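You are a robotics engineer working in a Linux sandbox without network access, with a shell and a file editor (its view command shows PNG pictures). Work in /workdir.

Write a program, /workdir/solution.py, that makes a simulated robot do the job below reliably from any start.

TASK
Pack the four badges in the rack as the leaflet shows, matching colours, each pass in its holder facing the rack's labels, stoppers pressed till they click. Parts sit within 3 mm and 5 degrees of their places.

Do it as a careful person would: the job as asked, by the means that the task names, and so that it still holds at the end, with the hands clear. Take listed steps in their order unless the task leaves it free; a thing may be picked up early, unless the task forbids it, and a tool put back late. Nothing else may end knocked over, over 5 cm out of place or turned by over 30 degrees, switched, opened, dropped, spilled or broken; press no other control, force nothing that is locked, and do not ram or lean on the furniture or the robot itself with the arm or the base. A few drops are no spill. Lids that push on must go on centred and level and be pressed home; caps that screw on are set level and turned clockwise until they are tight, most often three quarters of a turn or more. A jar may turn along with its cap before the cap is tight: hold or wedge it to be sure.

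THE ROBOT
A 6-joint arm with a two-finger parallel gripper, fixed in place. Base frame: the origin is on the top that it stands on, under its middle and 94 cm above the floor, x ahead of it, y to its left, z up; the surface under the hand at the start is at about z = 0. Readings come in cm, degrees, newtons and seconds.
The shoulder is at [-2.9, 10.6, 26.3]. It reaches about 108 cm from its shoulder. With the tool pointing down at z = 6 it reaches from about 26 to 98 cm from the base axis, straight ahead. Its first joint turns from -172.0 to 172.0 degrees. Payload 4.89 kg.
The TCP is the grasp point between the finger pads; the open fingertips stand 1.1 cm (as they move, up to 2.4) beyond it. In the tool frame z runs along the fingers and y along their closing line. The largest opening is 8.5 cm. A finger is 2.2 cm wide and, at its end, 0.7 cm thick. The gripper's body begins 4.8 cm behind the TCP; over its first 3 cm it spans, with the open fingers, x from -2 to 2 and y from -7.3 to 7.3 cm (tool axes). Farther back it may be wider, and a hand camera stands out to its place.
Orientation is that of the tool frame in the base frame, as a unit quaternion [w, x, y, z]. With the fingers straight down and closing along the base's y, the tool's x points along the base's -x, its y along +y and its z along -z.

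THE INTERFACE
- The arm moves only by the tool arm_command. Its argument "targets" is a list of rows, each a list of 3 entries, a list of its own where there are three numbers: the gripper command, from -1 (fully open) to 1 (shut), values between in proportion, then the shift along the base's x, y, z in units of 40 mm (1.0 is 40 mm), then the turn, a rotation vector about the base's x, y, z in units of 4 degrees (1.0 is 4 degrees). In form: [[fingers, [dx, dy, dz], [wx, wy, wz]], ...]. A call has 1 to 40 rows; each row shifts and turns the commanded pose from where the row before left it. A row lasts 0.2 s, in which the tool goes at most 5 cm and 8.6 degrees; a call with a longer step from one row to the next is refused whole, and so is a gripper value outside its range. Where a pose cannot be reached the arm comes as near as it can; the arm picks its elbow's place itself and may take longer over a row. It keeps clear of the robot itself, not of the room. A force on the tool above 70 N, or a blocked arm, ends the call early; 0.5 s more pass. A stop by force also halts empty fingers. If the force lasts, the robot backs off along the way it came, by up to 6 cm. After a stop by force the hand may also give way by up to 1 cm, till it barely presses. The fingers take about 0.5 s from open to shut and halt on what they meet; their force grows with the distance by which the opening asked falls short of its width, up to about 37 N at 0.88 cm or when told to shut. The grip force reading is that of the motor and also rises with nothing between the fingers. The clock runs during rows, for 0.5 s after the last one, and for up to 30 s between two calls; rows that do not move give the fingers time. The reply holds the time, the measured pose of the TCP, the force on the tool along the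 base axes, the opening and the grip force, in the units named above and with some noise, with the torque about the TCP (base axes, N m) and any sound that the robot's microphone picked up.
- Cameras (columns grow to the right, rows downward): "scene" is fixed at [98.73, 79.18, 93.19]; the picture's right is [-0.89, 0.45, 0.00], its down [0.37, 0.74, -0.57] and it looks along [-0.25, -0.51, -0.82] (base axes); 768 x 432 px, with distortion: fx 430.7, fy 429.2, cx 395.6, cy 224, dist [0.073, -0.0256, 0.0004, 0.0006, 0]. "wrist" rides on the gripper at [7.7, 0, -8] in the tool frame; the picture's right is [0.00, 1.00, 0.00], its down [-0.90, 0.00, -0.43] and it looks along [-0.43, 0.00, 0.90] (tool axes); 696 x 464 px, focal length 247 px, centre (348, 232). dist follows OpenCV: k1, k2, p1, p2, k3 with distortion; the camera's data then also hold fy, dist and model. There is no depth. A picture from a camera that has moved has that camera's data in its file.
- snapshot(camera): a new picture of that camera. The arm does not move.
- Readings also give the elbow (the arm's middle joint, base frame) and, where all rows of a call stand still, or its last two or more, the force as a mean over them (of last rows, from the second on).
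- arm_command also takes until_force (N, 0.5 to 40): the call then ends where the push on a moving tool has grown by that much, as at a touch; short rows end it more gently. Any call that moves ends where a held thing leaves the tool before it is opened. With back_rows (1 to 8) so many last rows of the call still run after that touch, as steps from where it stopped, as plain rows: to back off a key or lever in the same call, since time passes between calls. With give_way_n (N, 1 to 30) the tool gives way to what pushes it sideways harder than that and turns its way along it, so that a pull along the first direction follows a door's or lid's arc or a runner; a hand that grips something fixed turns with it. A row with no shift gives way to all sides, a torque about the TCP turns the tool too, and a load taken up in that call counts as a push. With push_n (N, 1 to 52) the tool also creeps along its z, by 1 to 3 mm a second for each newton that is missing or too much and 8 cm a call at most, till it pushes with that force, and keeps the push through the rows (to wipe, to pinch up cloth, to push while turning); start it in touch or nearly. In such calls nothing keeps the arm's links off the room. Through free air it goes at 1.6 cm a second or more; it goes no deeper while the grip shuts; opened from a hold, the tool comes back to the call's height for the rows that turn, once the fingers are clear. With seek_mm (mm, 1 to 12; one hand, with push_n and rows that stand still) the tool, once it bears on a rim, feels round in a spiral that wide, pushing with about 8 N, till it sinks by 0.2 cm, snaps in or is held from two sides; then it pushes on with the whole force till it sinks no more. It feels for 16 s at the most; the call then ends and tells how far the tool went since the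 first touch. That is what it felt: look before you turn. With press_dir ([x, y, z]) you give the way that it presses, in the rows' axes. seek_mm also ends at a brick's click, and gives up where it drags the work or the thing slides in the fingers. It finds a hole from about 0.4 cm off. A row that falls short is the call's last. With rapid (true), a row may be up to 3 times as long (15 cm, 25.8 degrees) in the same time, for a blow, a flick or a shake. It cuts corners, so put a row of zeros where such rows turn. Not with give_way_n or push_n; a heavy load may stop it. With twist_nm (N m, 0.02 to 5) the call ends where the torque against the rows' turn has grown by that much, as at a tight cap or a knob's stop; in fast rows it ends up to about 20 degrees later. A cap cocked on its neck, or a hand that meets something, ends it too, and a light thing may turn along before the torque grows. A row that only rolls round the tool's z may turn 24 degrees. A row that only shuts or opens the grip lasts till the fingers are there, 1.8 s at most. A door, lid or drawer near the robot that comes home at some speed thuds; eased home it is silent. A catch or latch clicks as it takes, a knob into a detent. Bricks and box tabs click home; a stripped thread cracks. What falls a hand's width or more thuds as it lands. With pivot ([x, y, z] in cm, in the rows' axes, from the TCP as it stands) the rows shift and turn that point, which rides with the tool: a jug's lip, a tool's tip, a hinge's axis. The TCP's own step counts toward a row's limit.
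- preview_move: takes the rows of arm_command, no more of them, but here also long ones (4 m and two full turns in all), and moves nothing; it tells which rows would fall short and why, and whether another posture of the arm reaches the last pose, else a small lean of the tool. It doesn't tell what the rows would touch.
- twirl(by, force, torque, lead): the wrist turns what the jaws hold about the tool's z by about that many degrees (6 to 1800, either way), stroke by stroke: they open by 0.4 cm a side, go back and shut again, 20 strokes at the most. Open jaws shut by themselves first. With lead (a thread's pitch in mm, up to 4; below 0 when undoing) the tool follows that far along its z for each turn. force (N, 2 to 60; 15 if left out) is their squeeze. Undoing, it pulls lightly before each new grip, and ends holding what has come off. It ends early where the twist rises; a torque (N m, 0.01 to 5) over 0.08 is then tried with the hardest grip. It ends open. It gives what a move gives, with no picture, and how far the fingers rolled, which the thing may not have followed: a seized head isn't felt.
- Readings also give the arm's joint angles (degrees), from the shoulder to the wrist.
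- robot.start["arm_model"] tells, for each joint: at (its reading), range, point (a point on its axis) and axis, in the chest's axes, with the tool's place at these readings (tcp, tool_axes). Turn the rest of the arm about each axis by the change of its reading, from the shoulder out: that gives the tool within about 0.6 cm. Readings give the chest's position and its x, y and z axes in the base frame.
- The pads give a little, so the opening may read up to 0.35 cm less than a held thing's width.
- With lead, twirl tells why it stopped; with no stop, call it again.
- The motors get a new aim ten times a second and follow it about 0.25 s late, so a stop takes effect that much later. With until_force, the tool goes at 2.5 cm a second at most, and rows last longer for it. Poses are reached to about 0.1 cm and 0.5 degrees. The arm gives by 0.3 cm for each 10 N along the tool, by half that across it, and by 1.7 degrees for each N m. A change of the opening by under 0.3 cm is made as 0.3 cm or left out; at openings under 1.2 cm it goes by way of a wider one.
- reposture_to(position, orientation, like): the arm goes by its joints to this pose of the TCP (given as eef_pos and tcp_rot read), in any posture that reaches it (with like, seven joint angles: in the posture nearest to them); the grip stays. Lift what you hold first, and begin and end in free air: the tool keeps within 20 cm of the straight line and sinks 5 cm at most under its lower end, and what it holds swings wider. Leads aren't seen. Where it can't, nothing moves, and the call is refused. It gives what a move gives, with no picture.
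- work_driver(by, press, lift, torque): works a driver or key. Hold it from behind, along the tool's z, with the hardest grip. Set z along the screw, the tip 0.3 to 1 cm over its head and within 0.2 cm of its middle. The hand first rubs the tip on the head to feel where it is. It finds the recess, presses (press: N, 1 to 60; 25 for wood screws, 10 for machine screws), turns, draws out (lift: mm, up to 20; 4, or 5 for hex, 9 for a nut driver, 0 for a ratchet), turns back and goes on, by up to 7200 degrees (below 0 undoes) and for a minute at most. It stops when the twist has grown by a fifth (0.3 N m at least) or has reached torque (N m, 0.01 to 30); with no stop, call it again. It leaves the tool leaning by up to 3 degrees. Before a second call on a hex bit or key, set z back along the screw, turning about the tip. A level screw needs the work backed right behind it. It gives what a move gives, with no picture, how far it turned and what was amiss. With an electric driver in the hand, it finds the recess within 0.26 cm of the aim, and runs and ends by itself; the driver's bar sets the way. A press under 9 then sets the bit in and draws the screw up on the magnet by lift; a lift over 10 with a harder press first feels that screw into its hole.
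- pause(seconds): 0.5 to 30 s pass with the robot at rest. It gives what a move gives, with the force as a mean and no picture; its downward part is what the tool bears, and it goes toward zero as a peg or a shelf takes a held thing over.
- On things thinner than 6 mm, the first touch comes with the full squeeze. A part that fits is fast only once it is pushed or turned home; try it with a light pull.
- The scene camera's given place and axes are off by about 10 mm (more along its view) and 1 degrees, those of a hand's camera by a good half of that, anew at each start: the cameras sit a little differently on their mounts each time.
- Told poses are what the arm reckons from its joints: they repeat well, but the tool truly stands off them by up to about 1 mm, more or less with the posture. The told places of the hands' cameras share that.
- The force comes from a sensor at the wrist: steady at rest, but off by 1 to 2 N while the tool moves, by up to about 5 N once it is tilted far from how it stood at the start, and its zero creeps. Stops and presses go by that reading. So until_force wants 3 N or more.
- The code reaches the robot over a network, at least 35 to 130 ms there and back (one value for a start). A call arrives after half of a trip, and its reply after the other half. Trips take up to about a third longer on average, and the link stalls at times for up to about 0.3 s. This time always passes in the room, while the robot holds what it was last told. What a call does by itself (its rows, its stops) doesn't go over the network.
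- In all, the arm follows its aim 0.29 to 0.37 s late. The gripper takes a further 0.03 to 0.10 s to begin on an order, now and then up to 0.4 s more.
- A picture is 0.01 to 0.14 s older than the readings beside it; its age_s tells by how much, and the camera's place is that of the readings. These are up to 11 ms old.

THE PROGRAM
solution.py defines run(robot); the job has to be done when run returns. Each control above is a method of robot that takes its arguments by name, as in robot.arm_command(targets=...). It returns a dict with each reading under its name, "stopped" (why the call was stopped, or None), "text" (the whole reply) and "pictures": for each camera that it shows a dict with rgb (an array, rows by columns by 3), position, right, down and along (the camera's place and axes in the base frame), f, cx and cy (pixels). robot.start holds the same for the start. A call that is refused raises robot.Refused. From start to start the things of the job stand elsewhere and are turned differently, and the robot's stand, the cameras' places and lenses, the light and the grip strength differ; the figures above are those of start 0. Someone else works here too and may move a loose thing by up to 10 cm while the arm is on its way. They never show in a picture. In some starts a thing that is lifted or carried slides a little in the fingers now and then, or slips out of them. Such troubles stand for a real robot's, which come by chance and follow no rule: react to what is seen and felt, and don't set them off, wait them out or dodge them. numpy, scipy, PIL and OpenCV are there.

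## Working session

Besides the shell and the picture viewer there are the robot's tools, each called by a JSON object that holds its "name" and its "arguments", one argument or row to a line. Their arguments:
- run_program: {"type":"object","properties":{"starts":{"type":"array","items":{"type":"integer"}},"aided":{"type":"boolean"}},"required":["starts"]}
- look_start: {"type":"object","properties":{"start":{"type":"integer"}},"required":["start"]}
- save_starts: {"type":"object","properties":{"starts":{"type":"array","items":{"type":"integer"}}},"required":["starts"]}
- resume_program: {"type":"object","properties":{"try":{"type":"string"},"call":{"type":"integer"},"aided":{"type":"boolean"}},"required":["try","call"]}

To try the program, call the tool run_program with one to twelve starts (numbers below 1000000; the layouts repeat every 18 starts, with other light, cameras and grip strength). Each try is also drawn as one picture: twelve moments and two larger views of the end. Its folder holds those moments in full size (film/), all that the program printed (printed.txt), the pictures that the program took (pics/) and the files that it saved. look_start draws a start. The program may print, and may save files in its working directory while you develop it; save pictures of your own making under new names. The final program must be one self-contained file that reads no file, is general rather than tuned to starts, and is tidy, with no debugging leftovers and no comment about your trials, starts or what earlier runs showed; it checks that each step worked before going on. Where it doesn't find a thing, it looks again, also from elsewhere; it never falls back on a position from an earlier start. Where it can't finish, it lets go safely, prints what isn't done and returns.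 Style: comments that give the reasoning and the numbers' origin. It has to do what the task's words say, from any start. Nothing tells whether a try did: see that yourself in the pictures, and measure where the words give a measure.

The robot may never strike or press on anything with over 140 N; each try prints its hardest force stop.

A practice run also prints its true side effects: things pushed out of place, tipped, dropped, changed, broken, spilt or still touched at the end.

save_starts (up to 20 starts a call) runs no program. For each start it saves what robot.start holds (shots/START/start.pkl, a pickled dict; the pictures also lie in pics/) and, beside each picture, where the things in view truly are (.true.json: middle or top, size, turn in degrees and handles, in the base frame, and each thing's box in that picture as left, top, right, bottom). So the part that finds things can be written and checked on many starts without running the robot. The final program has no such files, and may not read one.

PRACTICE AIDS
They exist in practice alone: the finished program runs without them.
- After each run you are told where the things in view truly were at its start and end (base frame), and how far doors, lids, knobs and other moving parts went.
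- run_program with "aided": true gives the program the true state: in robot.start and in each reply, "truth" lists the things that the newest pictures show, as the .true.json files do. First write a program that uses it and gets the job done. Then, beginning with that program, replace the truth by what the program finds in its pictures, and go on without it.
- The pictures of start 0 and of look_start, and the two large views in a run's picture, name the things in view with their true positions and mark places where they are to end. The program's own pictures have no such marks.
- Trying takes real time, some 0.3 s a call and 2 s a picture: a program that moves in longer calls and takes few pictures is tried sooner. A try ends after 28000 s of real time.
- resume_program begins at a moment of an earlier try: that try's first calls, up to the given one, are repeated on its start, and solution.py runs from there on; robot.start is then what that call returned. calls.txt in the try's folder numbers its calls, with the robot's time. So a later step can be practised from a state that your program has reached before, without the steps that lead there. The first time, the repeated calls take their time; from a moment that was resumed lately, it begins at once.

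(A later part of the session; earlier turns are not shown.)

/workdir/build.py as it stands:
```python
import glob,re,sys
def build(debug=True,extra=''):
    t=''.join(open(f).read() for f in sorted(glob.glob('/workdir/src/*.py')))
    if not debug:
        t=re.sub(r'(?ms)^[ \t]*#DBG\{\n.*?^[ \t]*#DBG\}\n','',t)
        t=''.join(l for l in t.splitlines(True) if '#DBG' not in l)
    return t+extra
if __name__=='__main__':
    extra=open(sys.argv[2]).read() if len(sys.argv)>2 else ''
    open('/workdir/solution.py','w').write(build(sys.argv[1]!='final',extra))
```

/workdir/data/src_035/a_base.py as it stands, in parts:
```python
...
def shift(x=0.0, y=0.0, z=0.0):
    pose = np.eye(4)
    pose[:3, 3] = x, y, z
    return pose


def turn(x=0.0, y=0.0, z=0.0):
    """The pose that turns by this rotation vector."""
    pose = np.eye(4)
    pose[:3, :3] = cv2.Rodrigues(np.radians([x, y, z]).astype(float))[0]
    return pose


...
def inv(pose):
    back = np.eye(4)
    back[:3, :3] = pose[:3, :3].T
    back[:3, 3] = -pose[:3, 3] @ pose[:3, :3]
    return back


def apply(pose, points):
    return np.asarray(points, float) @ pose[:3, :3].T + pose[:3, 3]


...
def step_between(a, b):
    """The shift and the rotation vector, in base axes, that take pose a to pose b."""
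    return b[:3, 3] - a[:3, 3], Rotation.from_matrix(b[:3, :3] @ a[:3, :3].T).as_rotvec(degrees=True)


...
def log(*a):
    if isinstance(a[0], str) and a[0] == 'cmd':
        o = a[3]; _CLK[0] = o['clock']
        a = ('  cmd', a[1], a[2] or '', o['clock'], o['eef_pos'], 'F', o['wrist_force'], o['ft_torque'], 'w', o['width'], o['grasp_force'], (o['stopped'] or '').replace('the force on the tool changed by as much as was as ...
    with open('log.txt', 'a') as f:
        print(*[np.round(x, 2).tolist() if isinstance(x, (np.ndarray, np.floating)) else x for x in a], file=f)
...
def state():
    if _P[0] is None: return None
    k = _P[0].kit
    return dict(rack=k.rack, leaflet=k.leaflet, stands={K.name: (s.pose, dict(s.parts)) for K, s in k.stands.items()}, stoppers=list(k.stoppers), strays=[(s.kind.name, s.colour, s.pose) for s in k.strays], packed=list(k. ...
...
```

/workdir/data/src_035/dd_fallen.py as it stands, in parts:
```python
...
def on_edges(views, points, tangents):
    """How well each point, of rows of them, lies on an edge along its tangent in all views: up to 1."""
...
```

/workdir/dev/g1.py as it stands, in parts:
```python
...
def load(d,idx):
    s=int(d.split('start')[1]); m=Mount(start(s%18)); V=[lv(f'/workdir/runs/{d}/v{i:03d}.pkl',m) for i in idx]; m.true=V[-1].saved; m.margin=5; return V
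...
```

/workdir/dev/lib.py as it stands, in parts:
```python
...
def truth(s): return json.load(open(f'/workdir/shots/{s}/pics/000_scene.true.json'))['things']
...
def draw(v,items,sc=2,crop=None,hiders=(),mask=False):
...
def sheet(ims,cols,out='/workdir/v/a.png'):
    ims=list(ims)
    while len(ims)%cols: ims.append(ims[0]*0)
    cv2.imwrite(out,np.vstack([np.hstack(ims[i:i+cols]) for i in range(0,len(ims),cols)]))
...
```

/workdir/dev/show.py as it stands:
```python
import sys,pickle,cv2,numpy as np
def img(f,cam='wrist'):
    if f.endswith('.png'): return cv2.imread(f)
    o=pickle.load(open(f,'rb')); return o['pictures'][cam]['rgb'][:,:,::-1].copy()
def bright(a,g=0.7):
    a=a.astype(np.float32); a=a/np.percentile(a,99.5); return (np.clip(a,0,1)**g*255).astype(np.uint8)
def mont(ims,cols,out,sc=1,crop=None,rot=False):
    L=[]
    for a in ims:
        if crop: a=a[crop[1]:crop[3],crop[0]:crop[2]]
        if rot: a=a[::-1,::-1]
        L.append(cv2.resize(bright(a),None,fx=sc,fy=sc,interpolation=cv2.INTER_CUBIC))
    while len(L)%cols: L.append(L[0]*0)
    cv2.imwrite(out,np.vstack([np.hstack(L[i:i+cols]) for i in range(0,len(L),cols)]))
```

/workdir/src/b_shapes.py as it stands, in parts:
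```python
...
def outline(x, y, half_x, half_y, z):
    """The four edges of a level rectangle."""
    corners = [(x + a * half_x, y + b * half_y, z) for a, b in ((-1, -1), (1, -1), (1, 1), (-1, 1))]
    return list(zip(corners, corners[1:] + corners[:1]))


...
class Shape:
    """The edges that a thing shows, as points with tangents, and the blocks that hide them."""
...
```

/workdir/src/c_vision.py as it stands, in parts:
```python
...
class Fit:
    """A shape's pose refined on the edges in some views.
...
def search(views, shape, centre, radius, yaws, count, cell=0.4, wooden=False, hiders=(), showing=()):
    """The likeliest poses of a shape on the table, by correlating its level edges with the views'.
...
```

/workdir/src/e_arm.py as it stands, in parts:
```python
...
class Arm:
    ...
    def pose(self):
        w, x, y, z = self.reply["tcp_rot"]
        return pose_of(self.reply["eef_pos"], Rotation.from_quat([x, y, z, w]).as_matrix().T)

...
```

```bash
cd /workdir; cat dev/g1.py | head -60; cat dev/lib.py | head -60; grep "^look.*over pocket\|^look.*gripped" runs/037_start68/log.txt | head -40
```

```text
from fl import *
def episodes(run):
    """(dir, views, truth of the stray, state) for each track_down"""
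    out=[]
    for d in sorted(glob.glob(f'/workdir/runs/{run}*')):
        d=d.split('/')[-1]; cur=None
        for l in open(f'/workdir/runs/{d}/log.txt'):
            if l.startswith('look'):
                w=l.split()
                if w[2]=='track':
                    if cur is None or cur['new']: cur=dict(d=d,kind=w[3],v=[],fits=[],new=False); out.append(cur)
                    cur['v'].append(int(w[1]))
                else: cur=None
            elif l.startswith('! tracked') and cur:
                w=l.split(); n=int(w[2]); vec=[np.array(ast.literal_eval(x)) for x in re.findall(r'\[.*?\]',l)]
                if cur['fits'] and n<=cur['fits'][-1][0]:
                    old=cur; cur=dict(d=d,kind=old['kind'],v=old['v'][-n:],fits=[],new=False); old['v']=old['v'][:-n]; out.append(cur)
                cur['fits'].append((n,float(w[3]),*vec))
    return out
def load(d,idx):
    s=int(d.split('start')[1]); m=Mount(start(s%18)); V=[lv(f'/workdir/runs/{d}/v{i:03d}.pkl',m) for i in idx]; m.true=V[-1].saved; m.margin=5; return V
def fitpose(e,k=-1):
    n,mer,c,z,y=e['fits'][k]; K={K.name:K for K in STEPS}[e['kind']]; return pose_of(c,[np.cross(y,z),y,z])@shift(z=-K.size[2]/2)
if __name__=='__main__':
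    E=episodes('035')
    for i,e in enumerate(E): print(i,e['d'],e['v'][:1],len(e['v']),[(f[0],f[1]) for f in e['fits']])
import sys,pickle,json,glob,time
sys.path.insert(0,'/workdir'); sys.path.insert(0,'/workdir/dev')
import build
exec(compile(build.build(),'sol','exec'))
from show import bright,mont,img
np.set_printoptions(precision=2,suppress=True,linewidth=200)
def start(s): return pickle.load(open(f'/workdir/shots/{s}/start.pkl','rb'))
def truth(s): return json.load(open(f'/workdir/shots/{s}/pics/000_scene.true.json'))['things']
def ldv(f,m,w=None):
    o=pickle.load(open(f,'rb')); return View(o['pictures']['wrist'],o.get('width',8.5) if w is None else w,m)
def draw(v,items,sc=2,crop=None,hiders=(),mask=False):
    im=cv2.resize(bright(v.rgb[:,:,::-1]),None,fx=sc,fy=sc,interpolation=cv2.INTER_CUBIC)
    for shape,pose in items:
        P=apply(pose,shape.points); P=P[v.shows(P,[(pose,shape.blocks),*hiders])]
        for q in (v.project(P)+0.5)*sc-0.5: cv2.circle(im,(int(round(q[0]*16)),int(round(q[1]*16))),14,(255,0,255),-1,cv2.LINE_AA,4)
    if mask:
        c,_=cv2.findContours(cv2.resize(v.free,None,fx=sc,fy=sc,interpolation=0),cv2.RETR_LIST,cv2.CHAIN_APPROX_SIMPLE); cv2.drawContours(im,c,-1,(0,255,0),1)
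    if crop: im=im[int(crop[1]*sc):int(crop[3]*sc),int(crop[0]*sc):int(crop[2]*sc)]
    return im
def sheet(ims,cols,out='/workdir/v/a.png'):
    ims=list(ims)
    while len(ims)%cols: ims.append(ims[0]*0)
    cv2.imwrite(out,np.vstack([np.hstack(ims[i:i+cols]) for i in range(0,len(ims),cols)]))
def xyy(T): return np.array([T[0,3],T[1,3],yaw_of(T)])
def mount4():
    m=Mount(start(4)); _a=np.radians(25.45)
    m.true=m.told@turn(-0.259,0.655,0.139); m.true[:3,3]+=[-0.517,-0.179,-0.78]; m.margin=4; return m
def lv(f,m):
    o=pickle.load(open(f,'rb')); p=dict(o['picture']); p['rgb']=cv2.imdecode(p['rgb'],1)
    v=View(p,o['width'],m); v.truth=o['truth']; v.tag=o['tag']; v.saved=o['mount']; v.state=o.get('state'); return v
def views(d,m): return [lv(f,m) for f in sorted(glob.glob(f'/workdir/{d}/v[0-9]*.pkl'))]
def dm(m): 
    e=inv(m.told)@m.true; return np.r_[e[:3,3],Rotation.from_matrix(e[:3,:3]).as_rotvec(degrees=True)]
def tparts(T,kind):
    out=[]
    for t in T:
        k=[k for k in ('stopper','sleeve','bundle','pass') if k in t['name']][0]
        if k==kind: out.append(shift(t['centre'][0],t['centre'][1],t['foot_top_z'][0])@turn(z=t['yaw']+180))
    return out
def tstand(s,kind):
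    T=tparts(truth(s),kind); c=T[0].copy(); c[:3,3]=np.mean([t[:3,3] for t in T],0); c[2,3]=0; return c
def err(a,b):
    e=xyy(inv(b)@a); e[2]=(e[2]+90)%180-90; return e

class NoArm: pass
def kit_of(v):
    s=v.state; k=Kit(NoArm()); k.arm.mount=v.mount; k.rack,k.leaflet,k.stoppers,k.packed,k.labels=s['rack'],s['leaflet'],s['stoppers'],s['packed'],s['labels']
    for K in STEPS[:3]:
        if K.name in s['stands']: k.stands[K]=Stand(K,s['stands'][K.name][0]); k.stands[K].parts=s['stands'][K.name][1]
    return k
def run_views(d):
    s=int(d.split('start')[1]); f=sorted(glob.glob(f'/workdir/runs/{d}/v[0-9]*.pkl')); m=Mount(start(s%18)); V=[lv(x,m) for x in f]
    m.true=V[-1].saved; m.margin=5; return V
_kit_of=kit_of
def kit_of(v,strays=False):
    k=_kit_of(v)
    if strays:
        for n,c,p in v.state.get('strays',[]): s=Stray({K.name:K for K in STEPS}[n],c); s.pose=p; k.strays.append(s)
    return k
look 15 gripped sleeve [80.16, 9.38, 12.39]
look 16 over pocket [78.16, 27.85, 26.24]
look 19 gripped sleeve [85.61, 14.68, 12.36]
look 20 over pocket [70.92, 35.25, 26.27]
look 23 gripped sleeve [87.5, 1.77, 12.42]
look 24 over pocket [63.49, 42.6, 26.24]
look 27 gripped sleeve [93.02, 7.03, 12.4]
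look 28 over pocket [56.2, 49.91, 26.31]
look 36 gripped bundle [28.19, 48.49, 11.92]
look 37 over pocket [78.12, 27.81, 26.99]
look 40 gripped bundle [36.63, 49.66, 11.87]
look 41 over pocket [70.91, 35.31, 26.96]
look 44 gripped bundle [26.96, 58.05, 11.87]
look 45 over pocket [63.49, 42.71, 26.94]
look 48 gripped bundle [35.26, 59.09, 11.84]
look 49 over pocket [56.28, 50.03, 27.01]
look 54 gripped pass [48.44, 28.36, 10.08]
look 55 over pocket [56.2, 49.95, 27.0]
look 58 gripped pass [44.54, 34.94, 10.14]
look 59 over pocket [70.84, 35.15, 27.04]
look 62 gripped pass [53.63, 31.46, 10.15]
look 63 over pocket [63.65, 42.56, 27.09]
look 66 gripped pass [49.8, 38.02, 10.19]
look 67 over pocket [78.18, 27.67, 27.1]
look 70 gripped stopper [65.11, 26.25, 3.17]
look 71 over pocket [78.28, 27.81, 27.92]
look 74 gripped stopper [71.56, 18.64, 3.11]
look 75 over pocket [71.0, 35.24, 27.91]
look 78 gripped stopper [74.18, 0.06, 3.2]
look 79 over pocket [63.53, 42.62, 27.99]
look 82 gripped stopper [99.03, 19.73, 3.32]
look 83 gripped stopper [68.63, 16.88, 25.1]
look 85 gripped stopper [65.99, 21.33, 3.15]
look 86 over pocket [56.25, 49.95, 27.94]
```

```bash
cd /workdir/dev; cat > t1.py <<'E'
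from g1 import *
d='037_start79'
import re
L=[l.split() for l in open(f'/workdir/runs/{d}/log.txt') if l.startswith('look')]
print([(w[1],w[2]) for w in L if w[2] in('over','gripped')])
V=load(d,[29,30,35,40])
sheet([bright(v.rgb[:,:,::-1]) for v in V],2)
E
python t1.py
```

```text
[('16', 'gripped'), ('17', 'over'), ('20', 'gripped'), ('21', 'over'), ('24', 'gripped'), ('25', 'over'), ('29', 'gripped'), ('30', 'over'), ('35', 'over'), ('40', 'over'), ('48', 'gripped'), ('49', 'over'), ('52', 'gripped'), ('53', 'over'), ('56', 'gripped'), ('57', 'over'), ('60', 'gripped'), ('61', 'over'), ('66', 'over'), ('71', 'over'), ('78', 'gripped'), ('79', 'over'), ('82', 'gripped'), ('83', 'over'), ('86', 'over'), ('89', 'over')]
```

View /workdir/v/a.png

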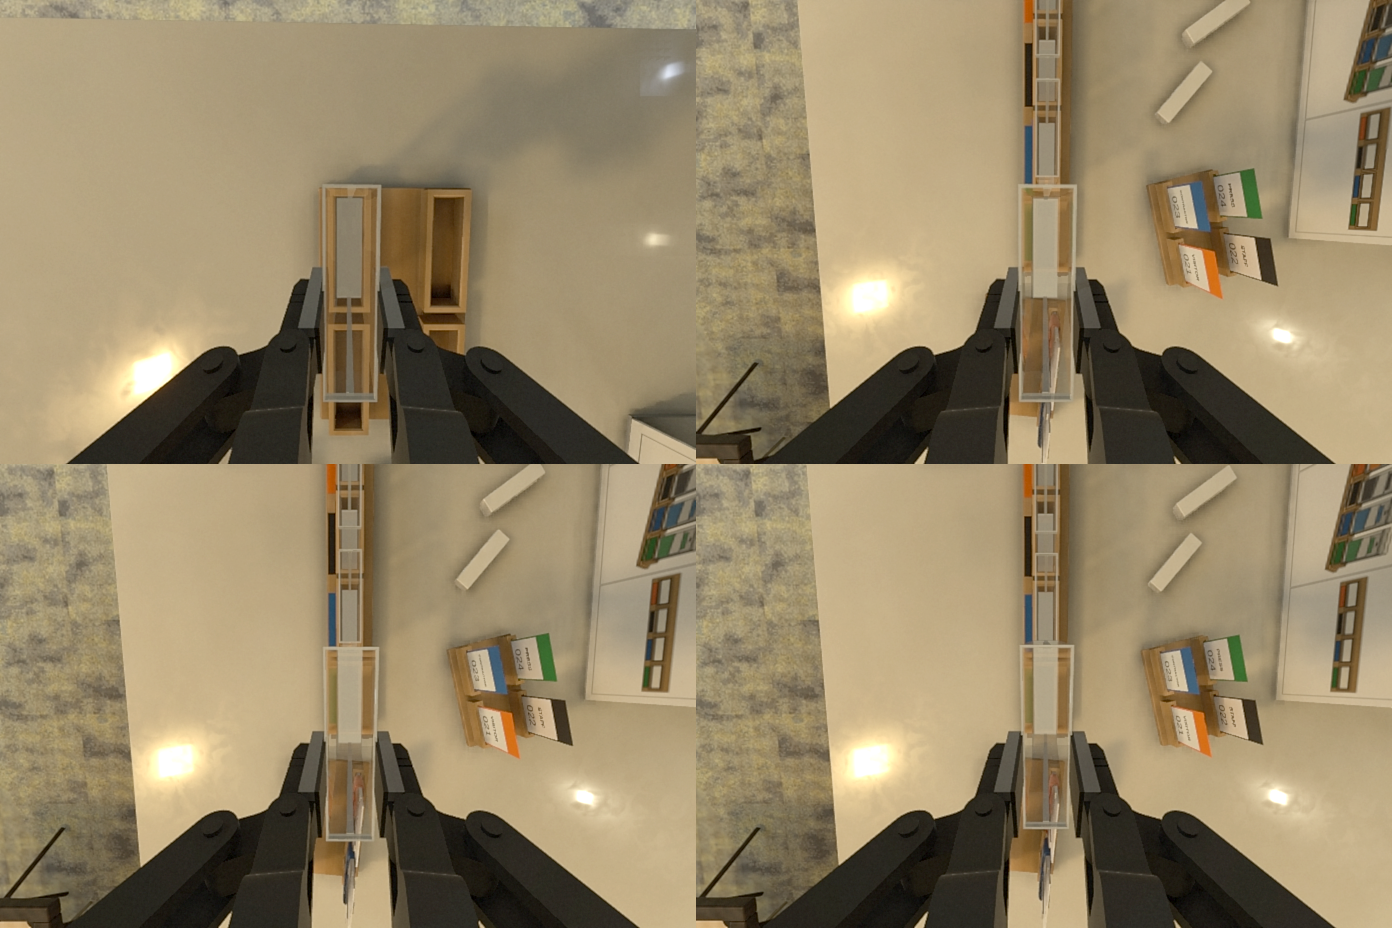

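```bash
cd /workdir/dev; cat > t1.py <<'E'
from g1 import *
d='037_start79'
V=load(d,[49,60,61,71,78,79,82,89])
sheet([cv2.resize(bright(v.rgb[:,:,::-1])[100:464,270:430],None,fx=1.25*2/1.2,fy=1.25*2/1.2,interpolation=cv2.INTER_CUBIC) for v in V],4)
E
python t1.py
```

```text
(no output)
```

View /workdir/v/a.png

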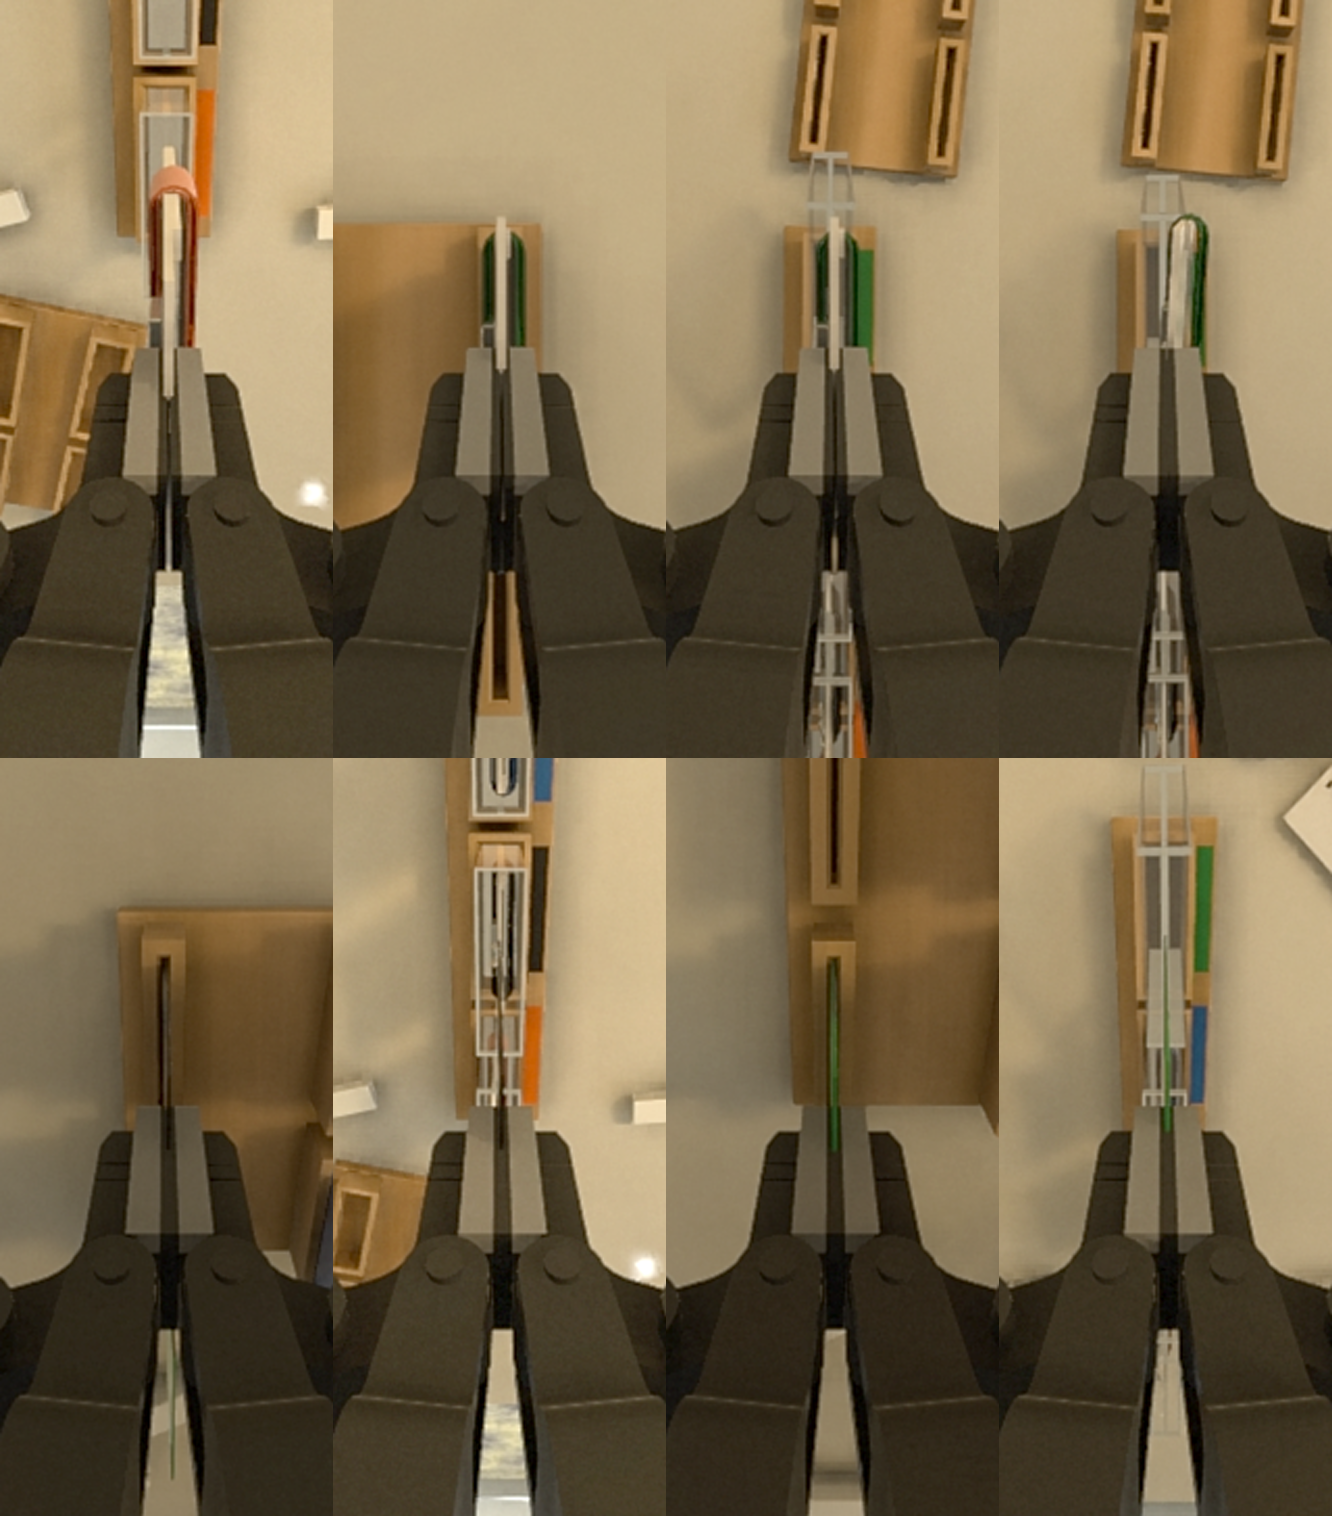

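```bash
cd /workdir/dev; cat > t2.py <<'E'
from lib import *
import re,ast
T,F=[],[]
for d in sorted(glob.glob('/workdir/runs/03[1-57]_*')):
    s=int(d.split('start')[1]); 
    try: txt=open(d+'/log.txt').read()
    except: continue
    P=[t['centre'][:2] for t in truth(s%18) if 'stopper' in t['name']]
    for m in re.finditer(r'== (?:take|drag) stopper (\[.*?\])',txt): P.append(ast.literal_eval(m[1])[:2])
    if s==75: P.append((65,-35))
    for m in re.finditer(r'stopper\? (\[.*?\]) (\S+) (\S+) (\[.*?\])',txt):
        p=ast.literal_eval(m[1]); h=ast.literal_eval(m[4]); 
        dist=np.linalg.norm(np.array(P)-p[:2],axis=1).min()
        if max(abs(h[0]),abs(h[1]))<0.2 and h[2]>-0.45:
            (T if dist<0.8 else F if dist>4 else []).append([float(m[2]),float(m[3]),*h,s,*p[:2]])
T,F=np.array(T),np.array(F)
print(len(T),len(F))
print('true lowest sum'); print(T[np.argsort(T[:,0]+T[:,1])][:14])
print('true darkest'); print(T[T[:,5]!=75][np.argsort(T[T[:,5]!=75][:,4])][:6])
print('false highest'); print(F[np.argsort(-F[:,0]-F[:,1])][:12])
G=F[(F[:,1]>0.55)&(F[:,4]>-0.1)]; print('false passing'); print(G[:10])
E
python t2.py; cd ..; for d in runs/03[127]_*; do echo -n "$(basename $d):$(grep -c 'studied rack' $d/log.txt) "; done; echo; grep -h "^check" runs/03[127]_*/log.txt | awk '{s=$NF; r=$(NF-1); if (s<=0.4|| s<=r-0.22) print r,s}' | sort | uniq -c | head -30
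```

```text
187 118
true lowest sum
[[  0.8    0.42  -0.03   0.05   0.12   4.    85.06 -37.77]
 [  0.56   0.69  -0.05   0.09   0.13  42.    90.05  -4.38]
 [  0.51   0.76  -0.03   0.06   0.11   0.    58.88  48.76]
 [  0.66   0.67  -0.03   0.07   0.07  39.    83.65 -66.71]
 [  0.66   0.69  -0.03   0.04   0.2   19.    77.15  16.91]
 [  0.71   0.69  -0.04   0.08   0.17  31.    94.59  -5.44]
 [  0.56   0.84  -0.03   0.07   0.14  18.    58.77  48.79]
 [  0.62   0.79  -0.01   0.04   0.02  24.    54.37  -7.86]
 [  0.66   0.75  -0.03   0.04   0.12  39.    50.55 -12.57]
 [  0.77   0.64  -0.02   0.03   0.13   8.    91.45 -19.31]
 [  0.58   0.84  -0.02   0.06  -0.03   6.    54.3   -7.89]
 [  0.52   0.9   -0.03   0.06   0.09  27.    75.63   2.42]
 [  0.78   0.65  -0.02   0.05   0.08  30.    22.29  12.59]
 [  0.67   0.76  -0.04   0.08   0.17   6.    89.88  -4.14]]
true darkest
[[  0.78   0.79  -0.01   0.03  -0.05  32.    74.5    0.46]
 [  0.91   0.77  -0.06   0.14  -0.05  39.    63.51 -34.22]
 [  0.78   0.81  -0.     0.02  -0.04  50.    74.48   0.48]
 [  0.76   0.79  -0.04   0.1   -0.03  26.    62.81  -5.04]
 [  0.6    0.86  -0.02   0.06  -0.03  42.    54.31  -8.07]
 [  0.58   0.84  -0.02   0.06  -0.03   6.    54.3   -7.89]]
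false highest
[[  0.88   0.83   0.     0.01  -0.03  22.    55.87 -26.89]
 [  0.67   0.55   0.01   0.05  -0.41  75.    56.47 -10.18]
 [  0.52   0.7    0.07  -0.1   -0.37  48.    -3.8   64.46]
 [  0.62   0.6   -0.01   0.01   0.09  24.    26.72  51.87]
 [  0.52   0.69  -0.03   0.05  -0.16  75.    60.58 -80.75]
 [  0.51   0.69  -0.     0.02  -0.25  37.   132.42 -21.89]
 [  0.65   0.54  -0.02   0.03   0.12  32.    67.92   0.73]
 [  0.51   0.66  -0.03   0.05  -0.16  75.    60.56 -80.74]
 [  0.51   0.65  -0.03   0.07  -0.15  75.    60.56 -80.74]
 [  0.53   0.62  -0.09   0.04   0.71  79.    49.48  94.89]
 [  0.59   0.56   0.02   0.03  -0.44  75.    62.11   7.39]
 [  0.5    0.64  -0.02   0.07  -0.19  75.    76.34 -80.78]]
false passing
[[  0.88   0.83   0.     0.01  -0.03  22.    55.87 -26.89]
 [  0.62   0.6   -0.01   0.01   0.09  24.    26.72  51.87]
 [  0.41   0.66  -0.01   0.03  -0.04  32.    63.65  -0.07]
 [  0.37   0.62  -0.07   0.13  -0.09  75.    46.87 -93.89]
 [  0.53   0.62  -0.09   0.04   0.71  79.    49.48  94.89]]
031_start20:1 031_start23:2 031_start26:0 031_start27:1 031_start29:1 031_start31:0 032_start18:0 032_start19:1 032_start22:1 032_start24:0 032_start28:0 032_start30:1 032_start32:0 032_start33:0 032_start34:0 032_start35:0 037_start66:1 037_start68:0 037_start75:0 037_start79:12 
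      1 0.38 0.0
      1 0.47 0.17000000178813934
      1 0.49 0.17000000178813934
      2 0.54 0.17000000178813934
      1 0.69 0.0
      1 0.7 0.17000000178813934
      1 0.71 0.07000000029802322
      1 0.72 0.0
      1 0.74 0.36
      1 0.75 0.47
      1 0.77 0.16
      1 0.79 0.4
      1 0.79 0.55
      1 0.82 0.0
      1 0.8299999833106995 0.33000001311302185
      1 0.9 0.64
      1 0.91 0.68
      1 0.91 0.69
      1 0.96 0.74
      1 0.97 0.72
```

```bash
cd /workdir/dev; cat sim.py | head -70; grep -h "^stopper check" ../runs/03[1-7]_*/log.txt | awk '{print $NF}' | sort -n | head -8 | tr '\n' ' '
cat > t3.py <<'E'
from g1 import *
import re
rows=[]
for d in sorted(glob.glob('/workdir/runs/03[1-57]_*')):
    d=d.split('/')[-1]; kind=None
    for l in open(f'/workdir/runs/{d}/log.txt'):
        if l.startswith('== take'): kind=l.split()[2] if 'stray' not in l else l.split()[3]
        if l.startswith('look') and 'over pocket' in l and kind in('sleeve','stopper'): n=int(l.split()[1]); pend=(d,n,kind)
        if l.startswith('TRUE carried') and kind in('sleeve','stopper'):
            m=re.search(r'off (\[.*?\]) yaw (\S+) tilt (\S+)',l); rows.append((*pend,ast.literal_eval(m[1]),int(m[3])))
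pickle.dump(rows,open('/workdir/data/held.pkl','wb')); print(len(rows))
o=pickle.load(open(f'/workdir/runs/{rows[0][0]}/v{rows[0][1]:03d}.pkl','rb')); print(o.keys(), o['state'] and o['state'].keys(), set(r[0][:3] for r in rows))
E
python t3.py
```

```text
# dry run of the planning alone, with a kinematic mock robot and the true layout
from lib import *
import faulthandler; faulthandler.dump_traceback_later(500,exit=True)
import os; os.makedirs('/tmp/dry',exist_ok=True); C=pickle.load(open('/workdir/dev/cal2.pkl','rb')); os.chdir('/tmp/dry')
LF={int(d.split('start')[1])%18:p for d,p in pickle.load(open('/workdir/data/leaflets.pkl','rb')).items() if 'start47' not in d}
G=globals(); LINES=[]
def log(*a):
    if isinstance(a[0],str) and a[0].startswith(('==','TROUBLE','! setback','! studied')): LINES.append(' '.join(str(np.round(x,0).tolist() if isinstance(x,(np.ndarray,np.floating)) else x) for x in a))
class Mock:
    def __init__(s,n):
        s.start=start(n); s.r=dict(s.start); s.T=shift(*s.r['eef_pos'])@DOWN; s.rows=0; s.width=None; s.h=s.l=99; s.B=Room([(LF[n]@LEAFLET_LEAN,[block(0, -0.25, 21.8, 0.25, 0, 29.9)])]); s.B.turns,s.B.middles,s.B.halves=s.B.turns[-1:],s.B.middles[-1:],s.B.halves[-1:]
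    def arm_command(s,targets,**kw):
        if kw.get('until_force')==12 and len(targets)>8 and targets[0][1][2]<-0.03 and s.width: targets=targets[:-5]
        for g,d,w in targets:
            assert np.linalg.norm(d)*4<5 and np.linalg.norm(w)*4<8.6,(d,w)
            p=s.T[:3,3]+np.array(d)*4; s.T=turn(*np.array(w)*4)@s.T; s.T[:3,3]=p; s.rows+=1
            q=inverse(s.T); assert q is not None,s.T
            a=np.radians(q[0]+90); s.h=min(s.h,s.B.distance((SHOULDER+15.8*np.array([np.cos(a),np.sin(a),0]))[None])[0]-6); s.l=min(s.l,min((s.B.distance(np.linspace(a,b,18))-r).min() for a,b,r in forward(q)[1]))
        x,y,z,w=Rotation.from_matrix(s.T[:3,:3]).as_quat()
        s.r=dict(s.r,eef_pos=s.T[:3,3].tolist(),tcp_rot=[w,x,y,z],width=max((1-g)*4.25,s.width or 0),stopped=None,heard='snap'); s.r['joint angles']=np.insert(q,2,0)
        return s.r
class FakeFit:
    def __init__(s,v,shape,pose,*a,**k): s.pose=pose; s.support=1
Fit=FakeFit; search=lambda v,sh,c,r,yaws,*a,**k:[(1,flat(c[0],c[1],np.mean(yaws)))]
import lib; tparts=lib.tparts; lib.confirm=lambda v,sh,pose,*a,**k:(None if sh is RACK and len(LINES)<3 else pose); lib.locate=lambda v,sh,pose,*a,**k:FakeFit(v,sh,pose); lib.in_hand=lambda a:None; lib.Fit=Fit; lib.search=search; lib.log=log; lib.tcheck=lambda *a:None
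Arm.look=lambda s:None; Mock.Refused=KeyError
_take=Packer.take
def take(s,pose,grasp,hold,*a,**k): s.arm.robot.width=hold.width; _take(s,pose,grasp,hold,*a,**k)
Packer.take=take
_lg=Packer.let_go
def let_go(s,h): s.arm.robot.width=0; _lg(s,h)
Packer.let_go=let_go
Kit.spot_stoppers=lambda s,v,near,r:s.stoppers.append(shift(*(0.4*unit(SHOULDER[:2]-near[:2,3])*(r==10)))@near)
for n in map(int,sys.argv[1:]) if sys.argv[1:] else range(18):
    def explore(k):
        k.arm.straight(raised(k.arm.pose,45-k.arm.pose[2,3]),step=4); k.sweep(52,58,[a for a in range(90,-91,-30) if a+30>=azimuth_of(C[n][1])+15]); a=k.roll_views(C[n][1][:3,3],32); h=k.arm.pose[2,3]
        _,k.rack,_=C[n]; k.leaflet=LF[n]; k.labels=list(COLOURS); k.stoppers=[flat(*xyy(p)) for p in tparts(truth(n),'stopper')]
        for K in STEPS[:3]: k.stands[K]=Stand(K,tstand(n,K.name))
        for K,cs in ((PASS,'black orange green blue'),(BUNDLE,'blue green orange black')): k.stands[K].parts={sl:(c,0) for sl,c in zip(K.slots,cs.split())}
        ends=sorted((apply(k.rack,(x,0,0)) for x in (-7,7)),key=np.linalg.norm); b=k.roll_views(ends[0],17)
        if len(a)+len(b)<8 or h>32.5 or k.arm.pose[2,3]>17.5: LINES.append(f'== rolls {len(a)} {h:.0f} {len(b)} {k.arm.pose[2,3]:.0f}')
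    def study(k,K):
        st=k.stands[K]; v=sum((k.look_at(apply(st.pose,(0,0,5)),yaw_of(st.pose)+y,30,28,9*st.pose[:3,0]) for y in (-90,90)),[])
        st.studied=True
        if len(v)<2: LINES.append(f'== study {K.name} {len(v)}')
    Kit.explore=explore; lib.tparts=lambda *a:(tparts(*a) if len(a)>1 else [(dict(centre=(0,0,0)),np.eye(4))]); Kit.study=study; LINES.clear(); r=Mock(n); t0=time.time(); run(r)
    print(n,r.rows,f'h{r.h:.1f} l{r.l:.1f}',f'{time.time()-t0:.0f}s',*[l[3:].replace('take ','').replace('pocket ','p').replace('.0','').replace(', ',',').replace('lean ','L').replace('bundle','B').replace('sleeve','S') for l in LINES if not (l.endswith('lean 0.0') and 'take' in l)],sep='|',flush=True)
0.11 0.43 0.5 0.59 0.61 0.65 0.66 0.66 201
dict_keys(['picture', 'width', 'truth', 'mount', 'tag', 'state']) dict_keys(['rack', 'leaflet', 'stands', 'stoppers', 'packed', 'labels', 'grasp']) {'037', '031', '035', '032', '034', '033'}
```

```bash
cd /workdir/dev; cat > t4.py <<'E'
from g1 import *
rows=[r for r in pickle.load(open('/workdir/data/held.pkl','rb')) if r[2]=='sleeve']
Vs=[]
for d,n,k,off,tilt in rows:
    v=load(d,[n])[0]
    if v.state is None or v.state['grasp'] is None: continue
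    Vs.append((v,v.tool@inv(v.state['grasp']),off,tilt,d,n))
pickle.dump([(x[4],x[5]) for x in Vs],open('/tmp/x.pkl','wb'))
if __name__=='__main__':
    print(len(Vs))
    S=Shape(outline(0,0,4.2,1.05,11.6)+outline(0,0,4.0,0.85,0.3),spacing=0.3)
    sel=[Vs[0],Vs[17],Vs[40],Vs[66]]+[x for x in Vs if x[3]>2]
    sheet([draw(v,[(S,p)],3,(298,110,398,440)) for v,p,*_ in sel[:6]],6)
E
python t4.py
```

```text
134
```

View /workdir/v/a.png

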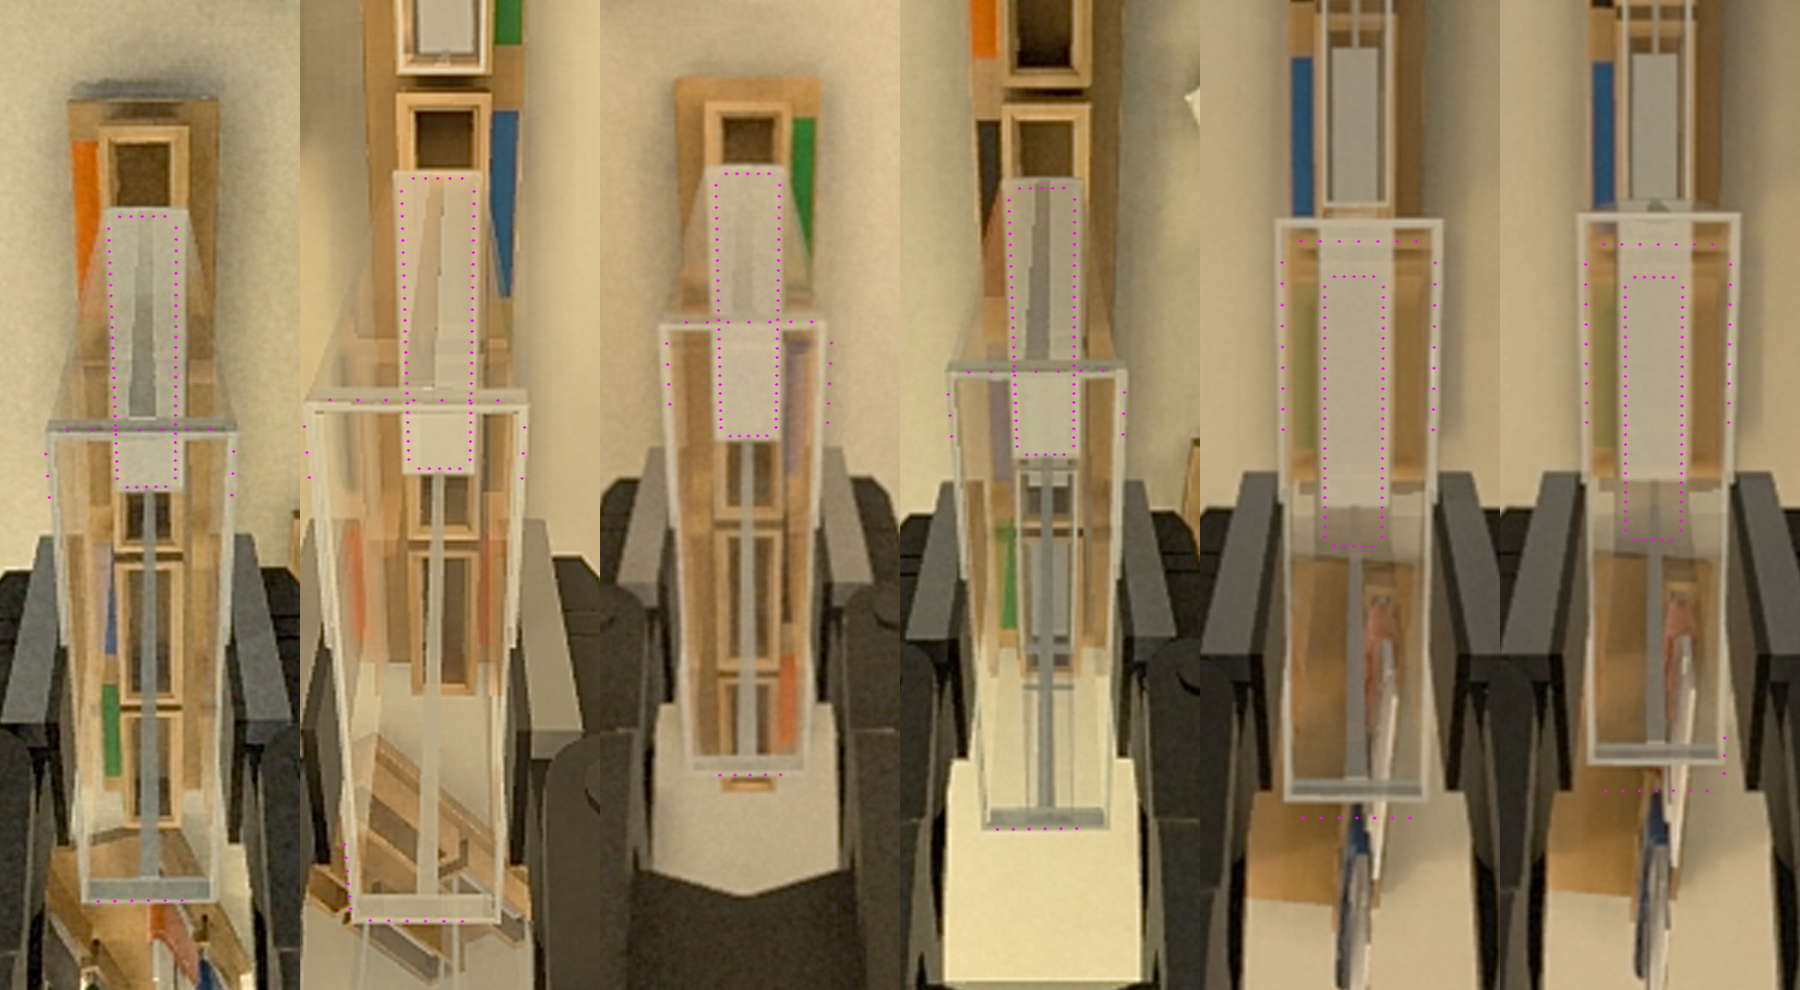

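```bash
cd /workdir/dev; cat > t5.py <<'E'
from t4 import *
S=Shape(outline(0,0,4.2,1.05,11.6)+outline(0,0,4.2,1.05,0.1),spacing=0.3)
def hang(view,pose):
    grip=shift(z=10)
    poses=np.array([pose@shift(x,0,z)@grip@turn(y=a)@inv(grip) for x in np.arange(-1,1.1,0.1) for z in np.arange(-2,0.9,0.2) for a in np.arange(-14,14.1,0.7)])
    cross=np.abs(S.tangents[:,1])>0.7
    turns=poses[:,:3,:3].swapaxes(1,2)
    sc=on_edges([view],S.points[cross]@turns+poses[:,None,:3,3],S.tangents[cross]@turns).mean(1)
    fits=[Fit([view],S,g,(0.3,0.05,0.3,0.5,2,0.5),(2,2)) for g in [pose,*poses[np.argsort(-sc)[:10]]]]
    return fits[0],max(fits,key=lambda f:f.support)
R=[]
t0=time.time()
for v,p,off,tilt,d,n in Vs:
    a,b=hang(v,p); r=[]
    for f in (a,b):
        D=inv(p)@f.pose; c=apply(D,(0,0,5.8))-(0,0,5.8); r+=[c[0]-off[0],c[2]-off[2],step_between(np.eye(4),D)[1][1],f.support]
    R.append([off[0],off[2],tilt]+r)
R=np.array(R); print((time.time()-t0)/len(Vs))
print(np.percentile(R,[0,2,10,50,90,98,100],axis=0))
print(R[(np.abs(R[:,1])>0.25)|(R[:,2]>1)|(np.abs(R[:,9])>1.2)])
E
python t5.py
```

```text
0.6231183454171935
[[ -1.22  -0.59   0.    -0.19  -0.53  -1.38   0.29  -0.22  -0.59 -10.75   0.67]
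 [ -0.17  -0.47   0.    -0.12  -0.1   -0.42   0.48  -0.14  -0.1   -1.1    0.71]
 [ -0.1   -0.06   0.    -0.07  -0.06  -0.21   0.66  -0.09  -0.03  -0.74   0.82]
 [ -0.01   0.     0.     0.02   0.02   0.01   0.86   0.02   0.05   0.03   0.93]
 [  0.07   0.04   0.     0.1    0.14   0.21   0.97   0.14   0.18   0.75   0.98]
 [  0.12   0.08   1.     0.18   0.33   0.52   1.     0.2    0.33   1.39   1.  ]
 [  0.17   0.48   8.     1.23   0.43   0.82   1.     1.43   0.41   7.87   1.  ]]
[[  0.01  -0.36   0.    -0.03   0.19  -0.37   0.8   -0.02   0.01   0.12   0.94]
 [ -0.01  -0.28   0.     0.01   0.25   0.18   0.81   0.01   0.09  -0.12   0.87]
 [  0.05   0.02   0.     0.     0.12   0.05   0.61   1.43  -0.01 -10.75   0.67]
 [  0.1   -0.54   0.    -0.07   0.33  -0.28   0.84  -0.1    0.08   0.     0.97]
 [ -0.    -0.59   0.    -0.04   0.36  -0.42   0.67  -0.01   0.05  -1.48   0.92]
 [ -0.02  -0.01   0.     0.04   0.07  -0.02   0.76   0.19   0.19   1.44   0.87]
 [ -0.11   0.01   0.     0.06  -0.04  -0.32   0.64   0.21   0.04   1.36   0.93]
 [  0.03  -0.57   0.    -0.04   0.43   0.82   0.52   0.02  -0.02  -0.09   1.  ]
 [ -0.18  -0.43   0.     0.19   0.21  -0.07   0.71   0.14   0.1   -0.19   0.96]
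 [ -0.83   0.36   6.     0.88  -0.42  -1.38   0.48   0.01   0.12   5.68   1.  ]
 [ -1.22   0.48   8.     1.23  -0.53   0.67   0.29   0.04   0.     7.87   0.93]]
```

```bash
cd /workdir; for d in runs/03[1-57]_*; do awk '/^== take/{k=($3=="stray")?$4:$3} /pressed/{print k, $2}' $d/log.txt; done | python -c "
import sys,collections,numpy as np
D=collections.defaultdict(list)
for l in sys.stdin: k,v=l.split(); D[k].append(float(v))
for k,v in D.items(): print(k,len(v),np.sort(v)[:5],np.sort(v)[-5:])"; for d in runs/03[1-57]_*; do grep "foot (.*, 0, 0.4)" $d/log.txt | awk '{print $NF}' | tr -d ']'; done | sort -n | awk '{a[NR]=$1} END{for(i=1;i<=4;i++)printf a[i]" "; for(i=NR-12;i<=NR;i++)printf a[i]" "}'; cat dev/ed.py; cat dev/x5.py
```

```text
sleeve 132 [12.14 12.6  12.61 12.62 12.63] [12.87 12.88 12.89 12.89 12.9 ]
bundle 90 [12.23 12.24 12.24 12.25 12.25] [12.37 12.37 12.38 12.38 12.38]
pass 71 [12.21 12.22 12.24 12.24 12.24] [12.36 12.36 12.36 12.37 12.37]
1.16 1.17 1.17 1.17 1.31 1.37 1.43 1.6 1.62 1.63 1.67 1.75 1.78 2.43 3.0 3.01 3.02 def sub(f,a,b,n=1):
    f='/workdir/src/'+f; t=open(f).read(); assert t.count(a)>=1,(f,a); assert n==0 or t.count(a)==1,('many',f,a); open(f,'w').write(t.replace(a,b))
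def between(f,a,b,new):
    f='/workdir/src/'+f; t=open(f).read(); i=t.index(a); j=t.index(b,i); open(f,'w').write(t[:i]+new+t[j:])
_rng=np.random.default_rng(int(time.time()))
def let_fall(arm,poses,j):
    """test only: opens the fingers part way along these poses"""
    rows=[]; arm.fingers=0.2
    for i,pose in enumerate(poses[:j]):
        move,spin=(p.round(2) for p in step_between(arm.aim,pose)); arm.aim=shift(*arm.aim[:3,3]+move)@turn(*spin)@shift(*-arm.aim[:3,3])@arm.aim
        rows.append([1.0 if i<j-2 else 0.2,(move/4).tolist(),(spin/4).tolist()])
    arm.reply=arm.robot.arm_command(targets=rows+[[0.2,[0,0,0],[0,0,0]]]*3); arm.held,arm.load=0.0,(); _HELD[:]=[]
    log('! let fall at',j,len(poses),arm.pose[:3,3]); raise Lost('a part slipped out of the fingers')
def arm_drop(P,where):
    def travel(target,room):
        if not P.arm.held: return Arm.travel(P.arm,target,room)
        del P.arm.travel; W=[forward(q)[0] for q in P.arm.route(target,room)]; let_fall(P.arm,W,int(_rng.integers(2,max(3,len(W)-1))))
    def lift(kind):
        del P.lift; a=P.arm.aim; off=np.r_[_rng.normal(0,0.25,2),0]; let_fall(P.arm,[shift(*off*k/4)@raised(a,1.3*k) for k in range(1,5)],4)
    if where=='carry': P.arm.travel=travel
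    else: P.lift=lift
def run(robot):
    P=Packer(robot); _P[0]=P; kit=P.kit; adv=P.advance
    plan={int(k)+4*n:str(_rng.choice(WHERE)) for n in STAGES for k in _rng.permutation(4)[:COUNT]}; log('! plan',plan)
    def advance():
        n=sum(kit.packed)
        if n>=4*max(STAGES) and not plan and not kit.strays and n>P.last: raise Stuck('test over')
        if n in plan and not any(s.fresh for s in kit.strays): arm_drop(P,plan.pop(n)); P.last=n
        adv()
    P.advance=advance
    try: P.pack()
    except (Trouble,Stuck) as e: log('TROUBLE',e); print(e)
    P.report()
```

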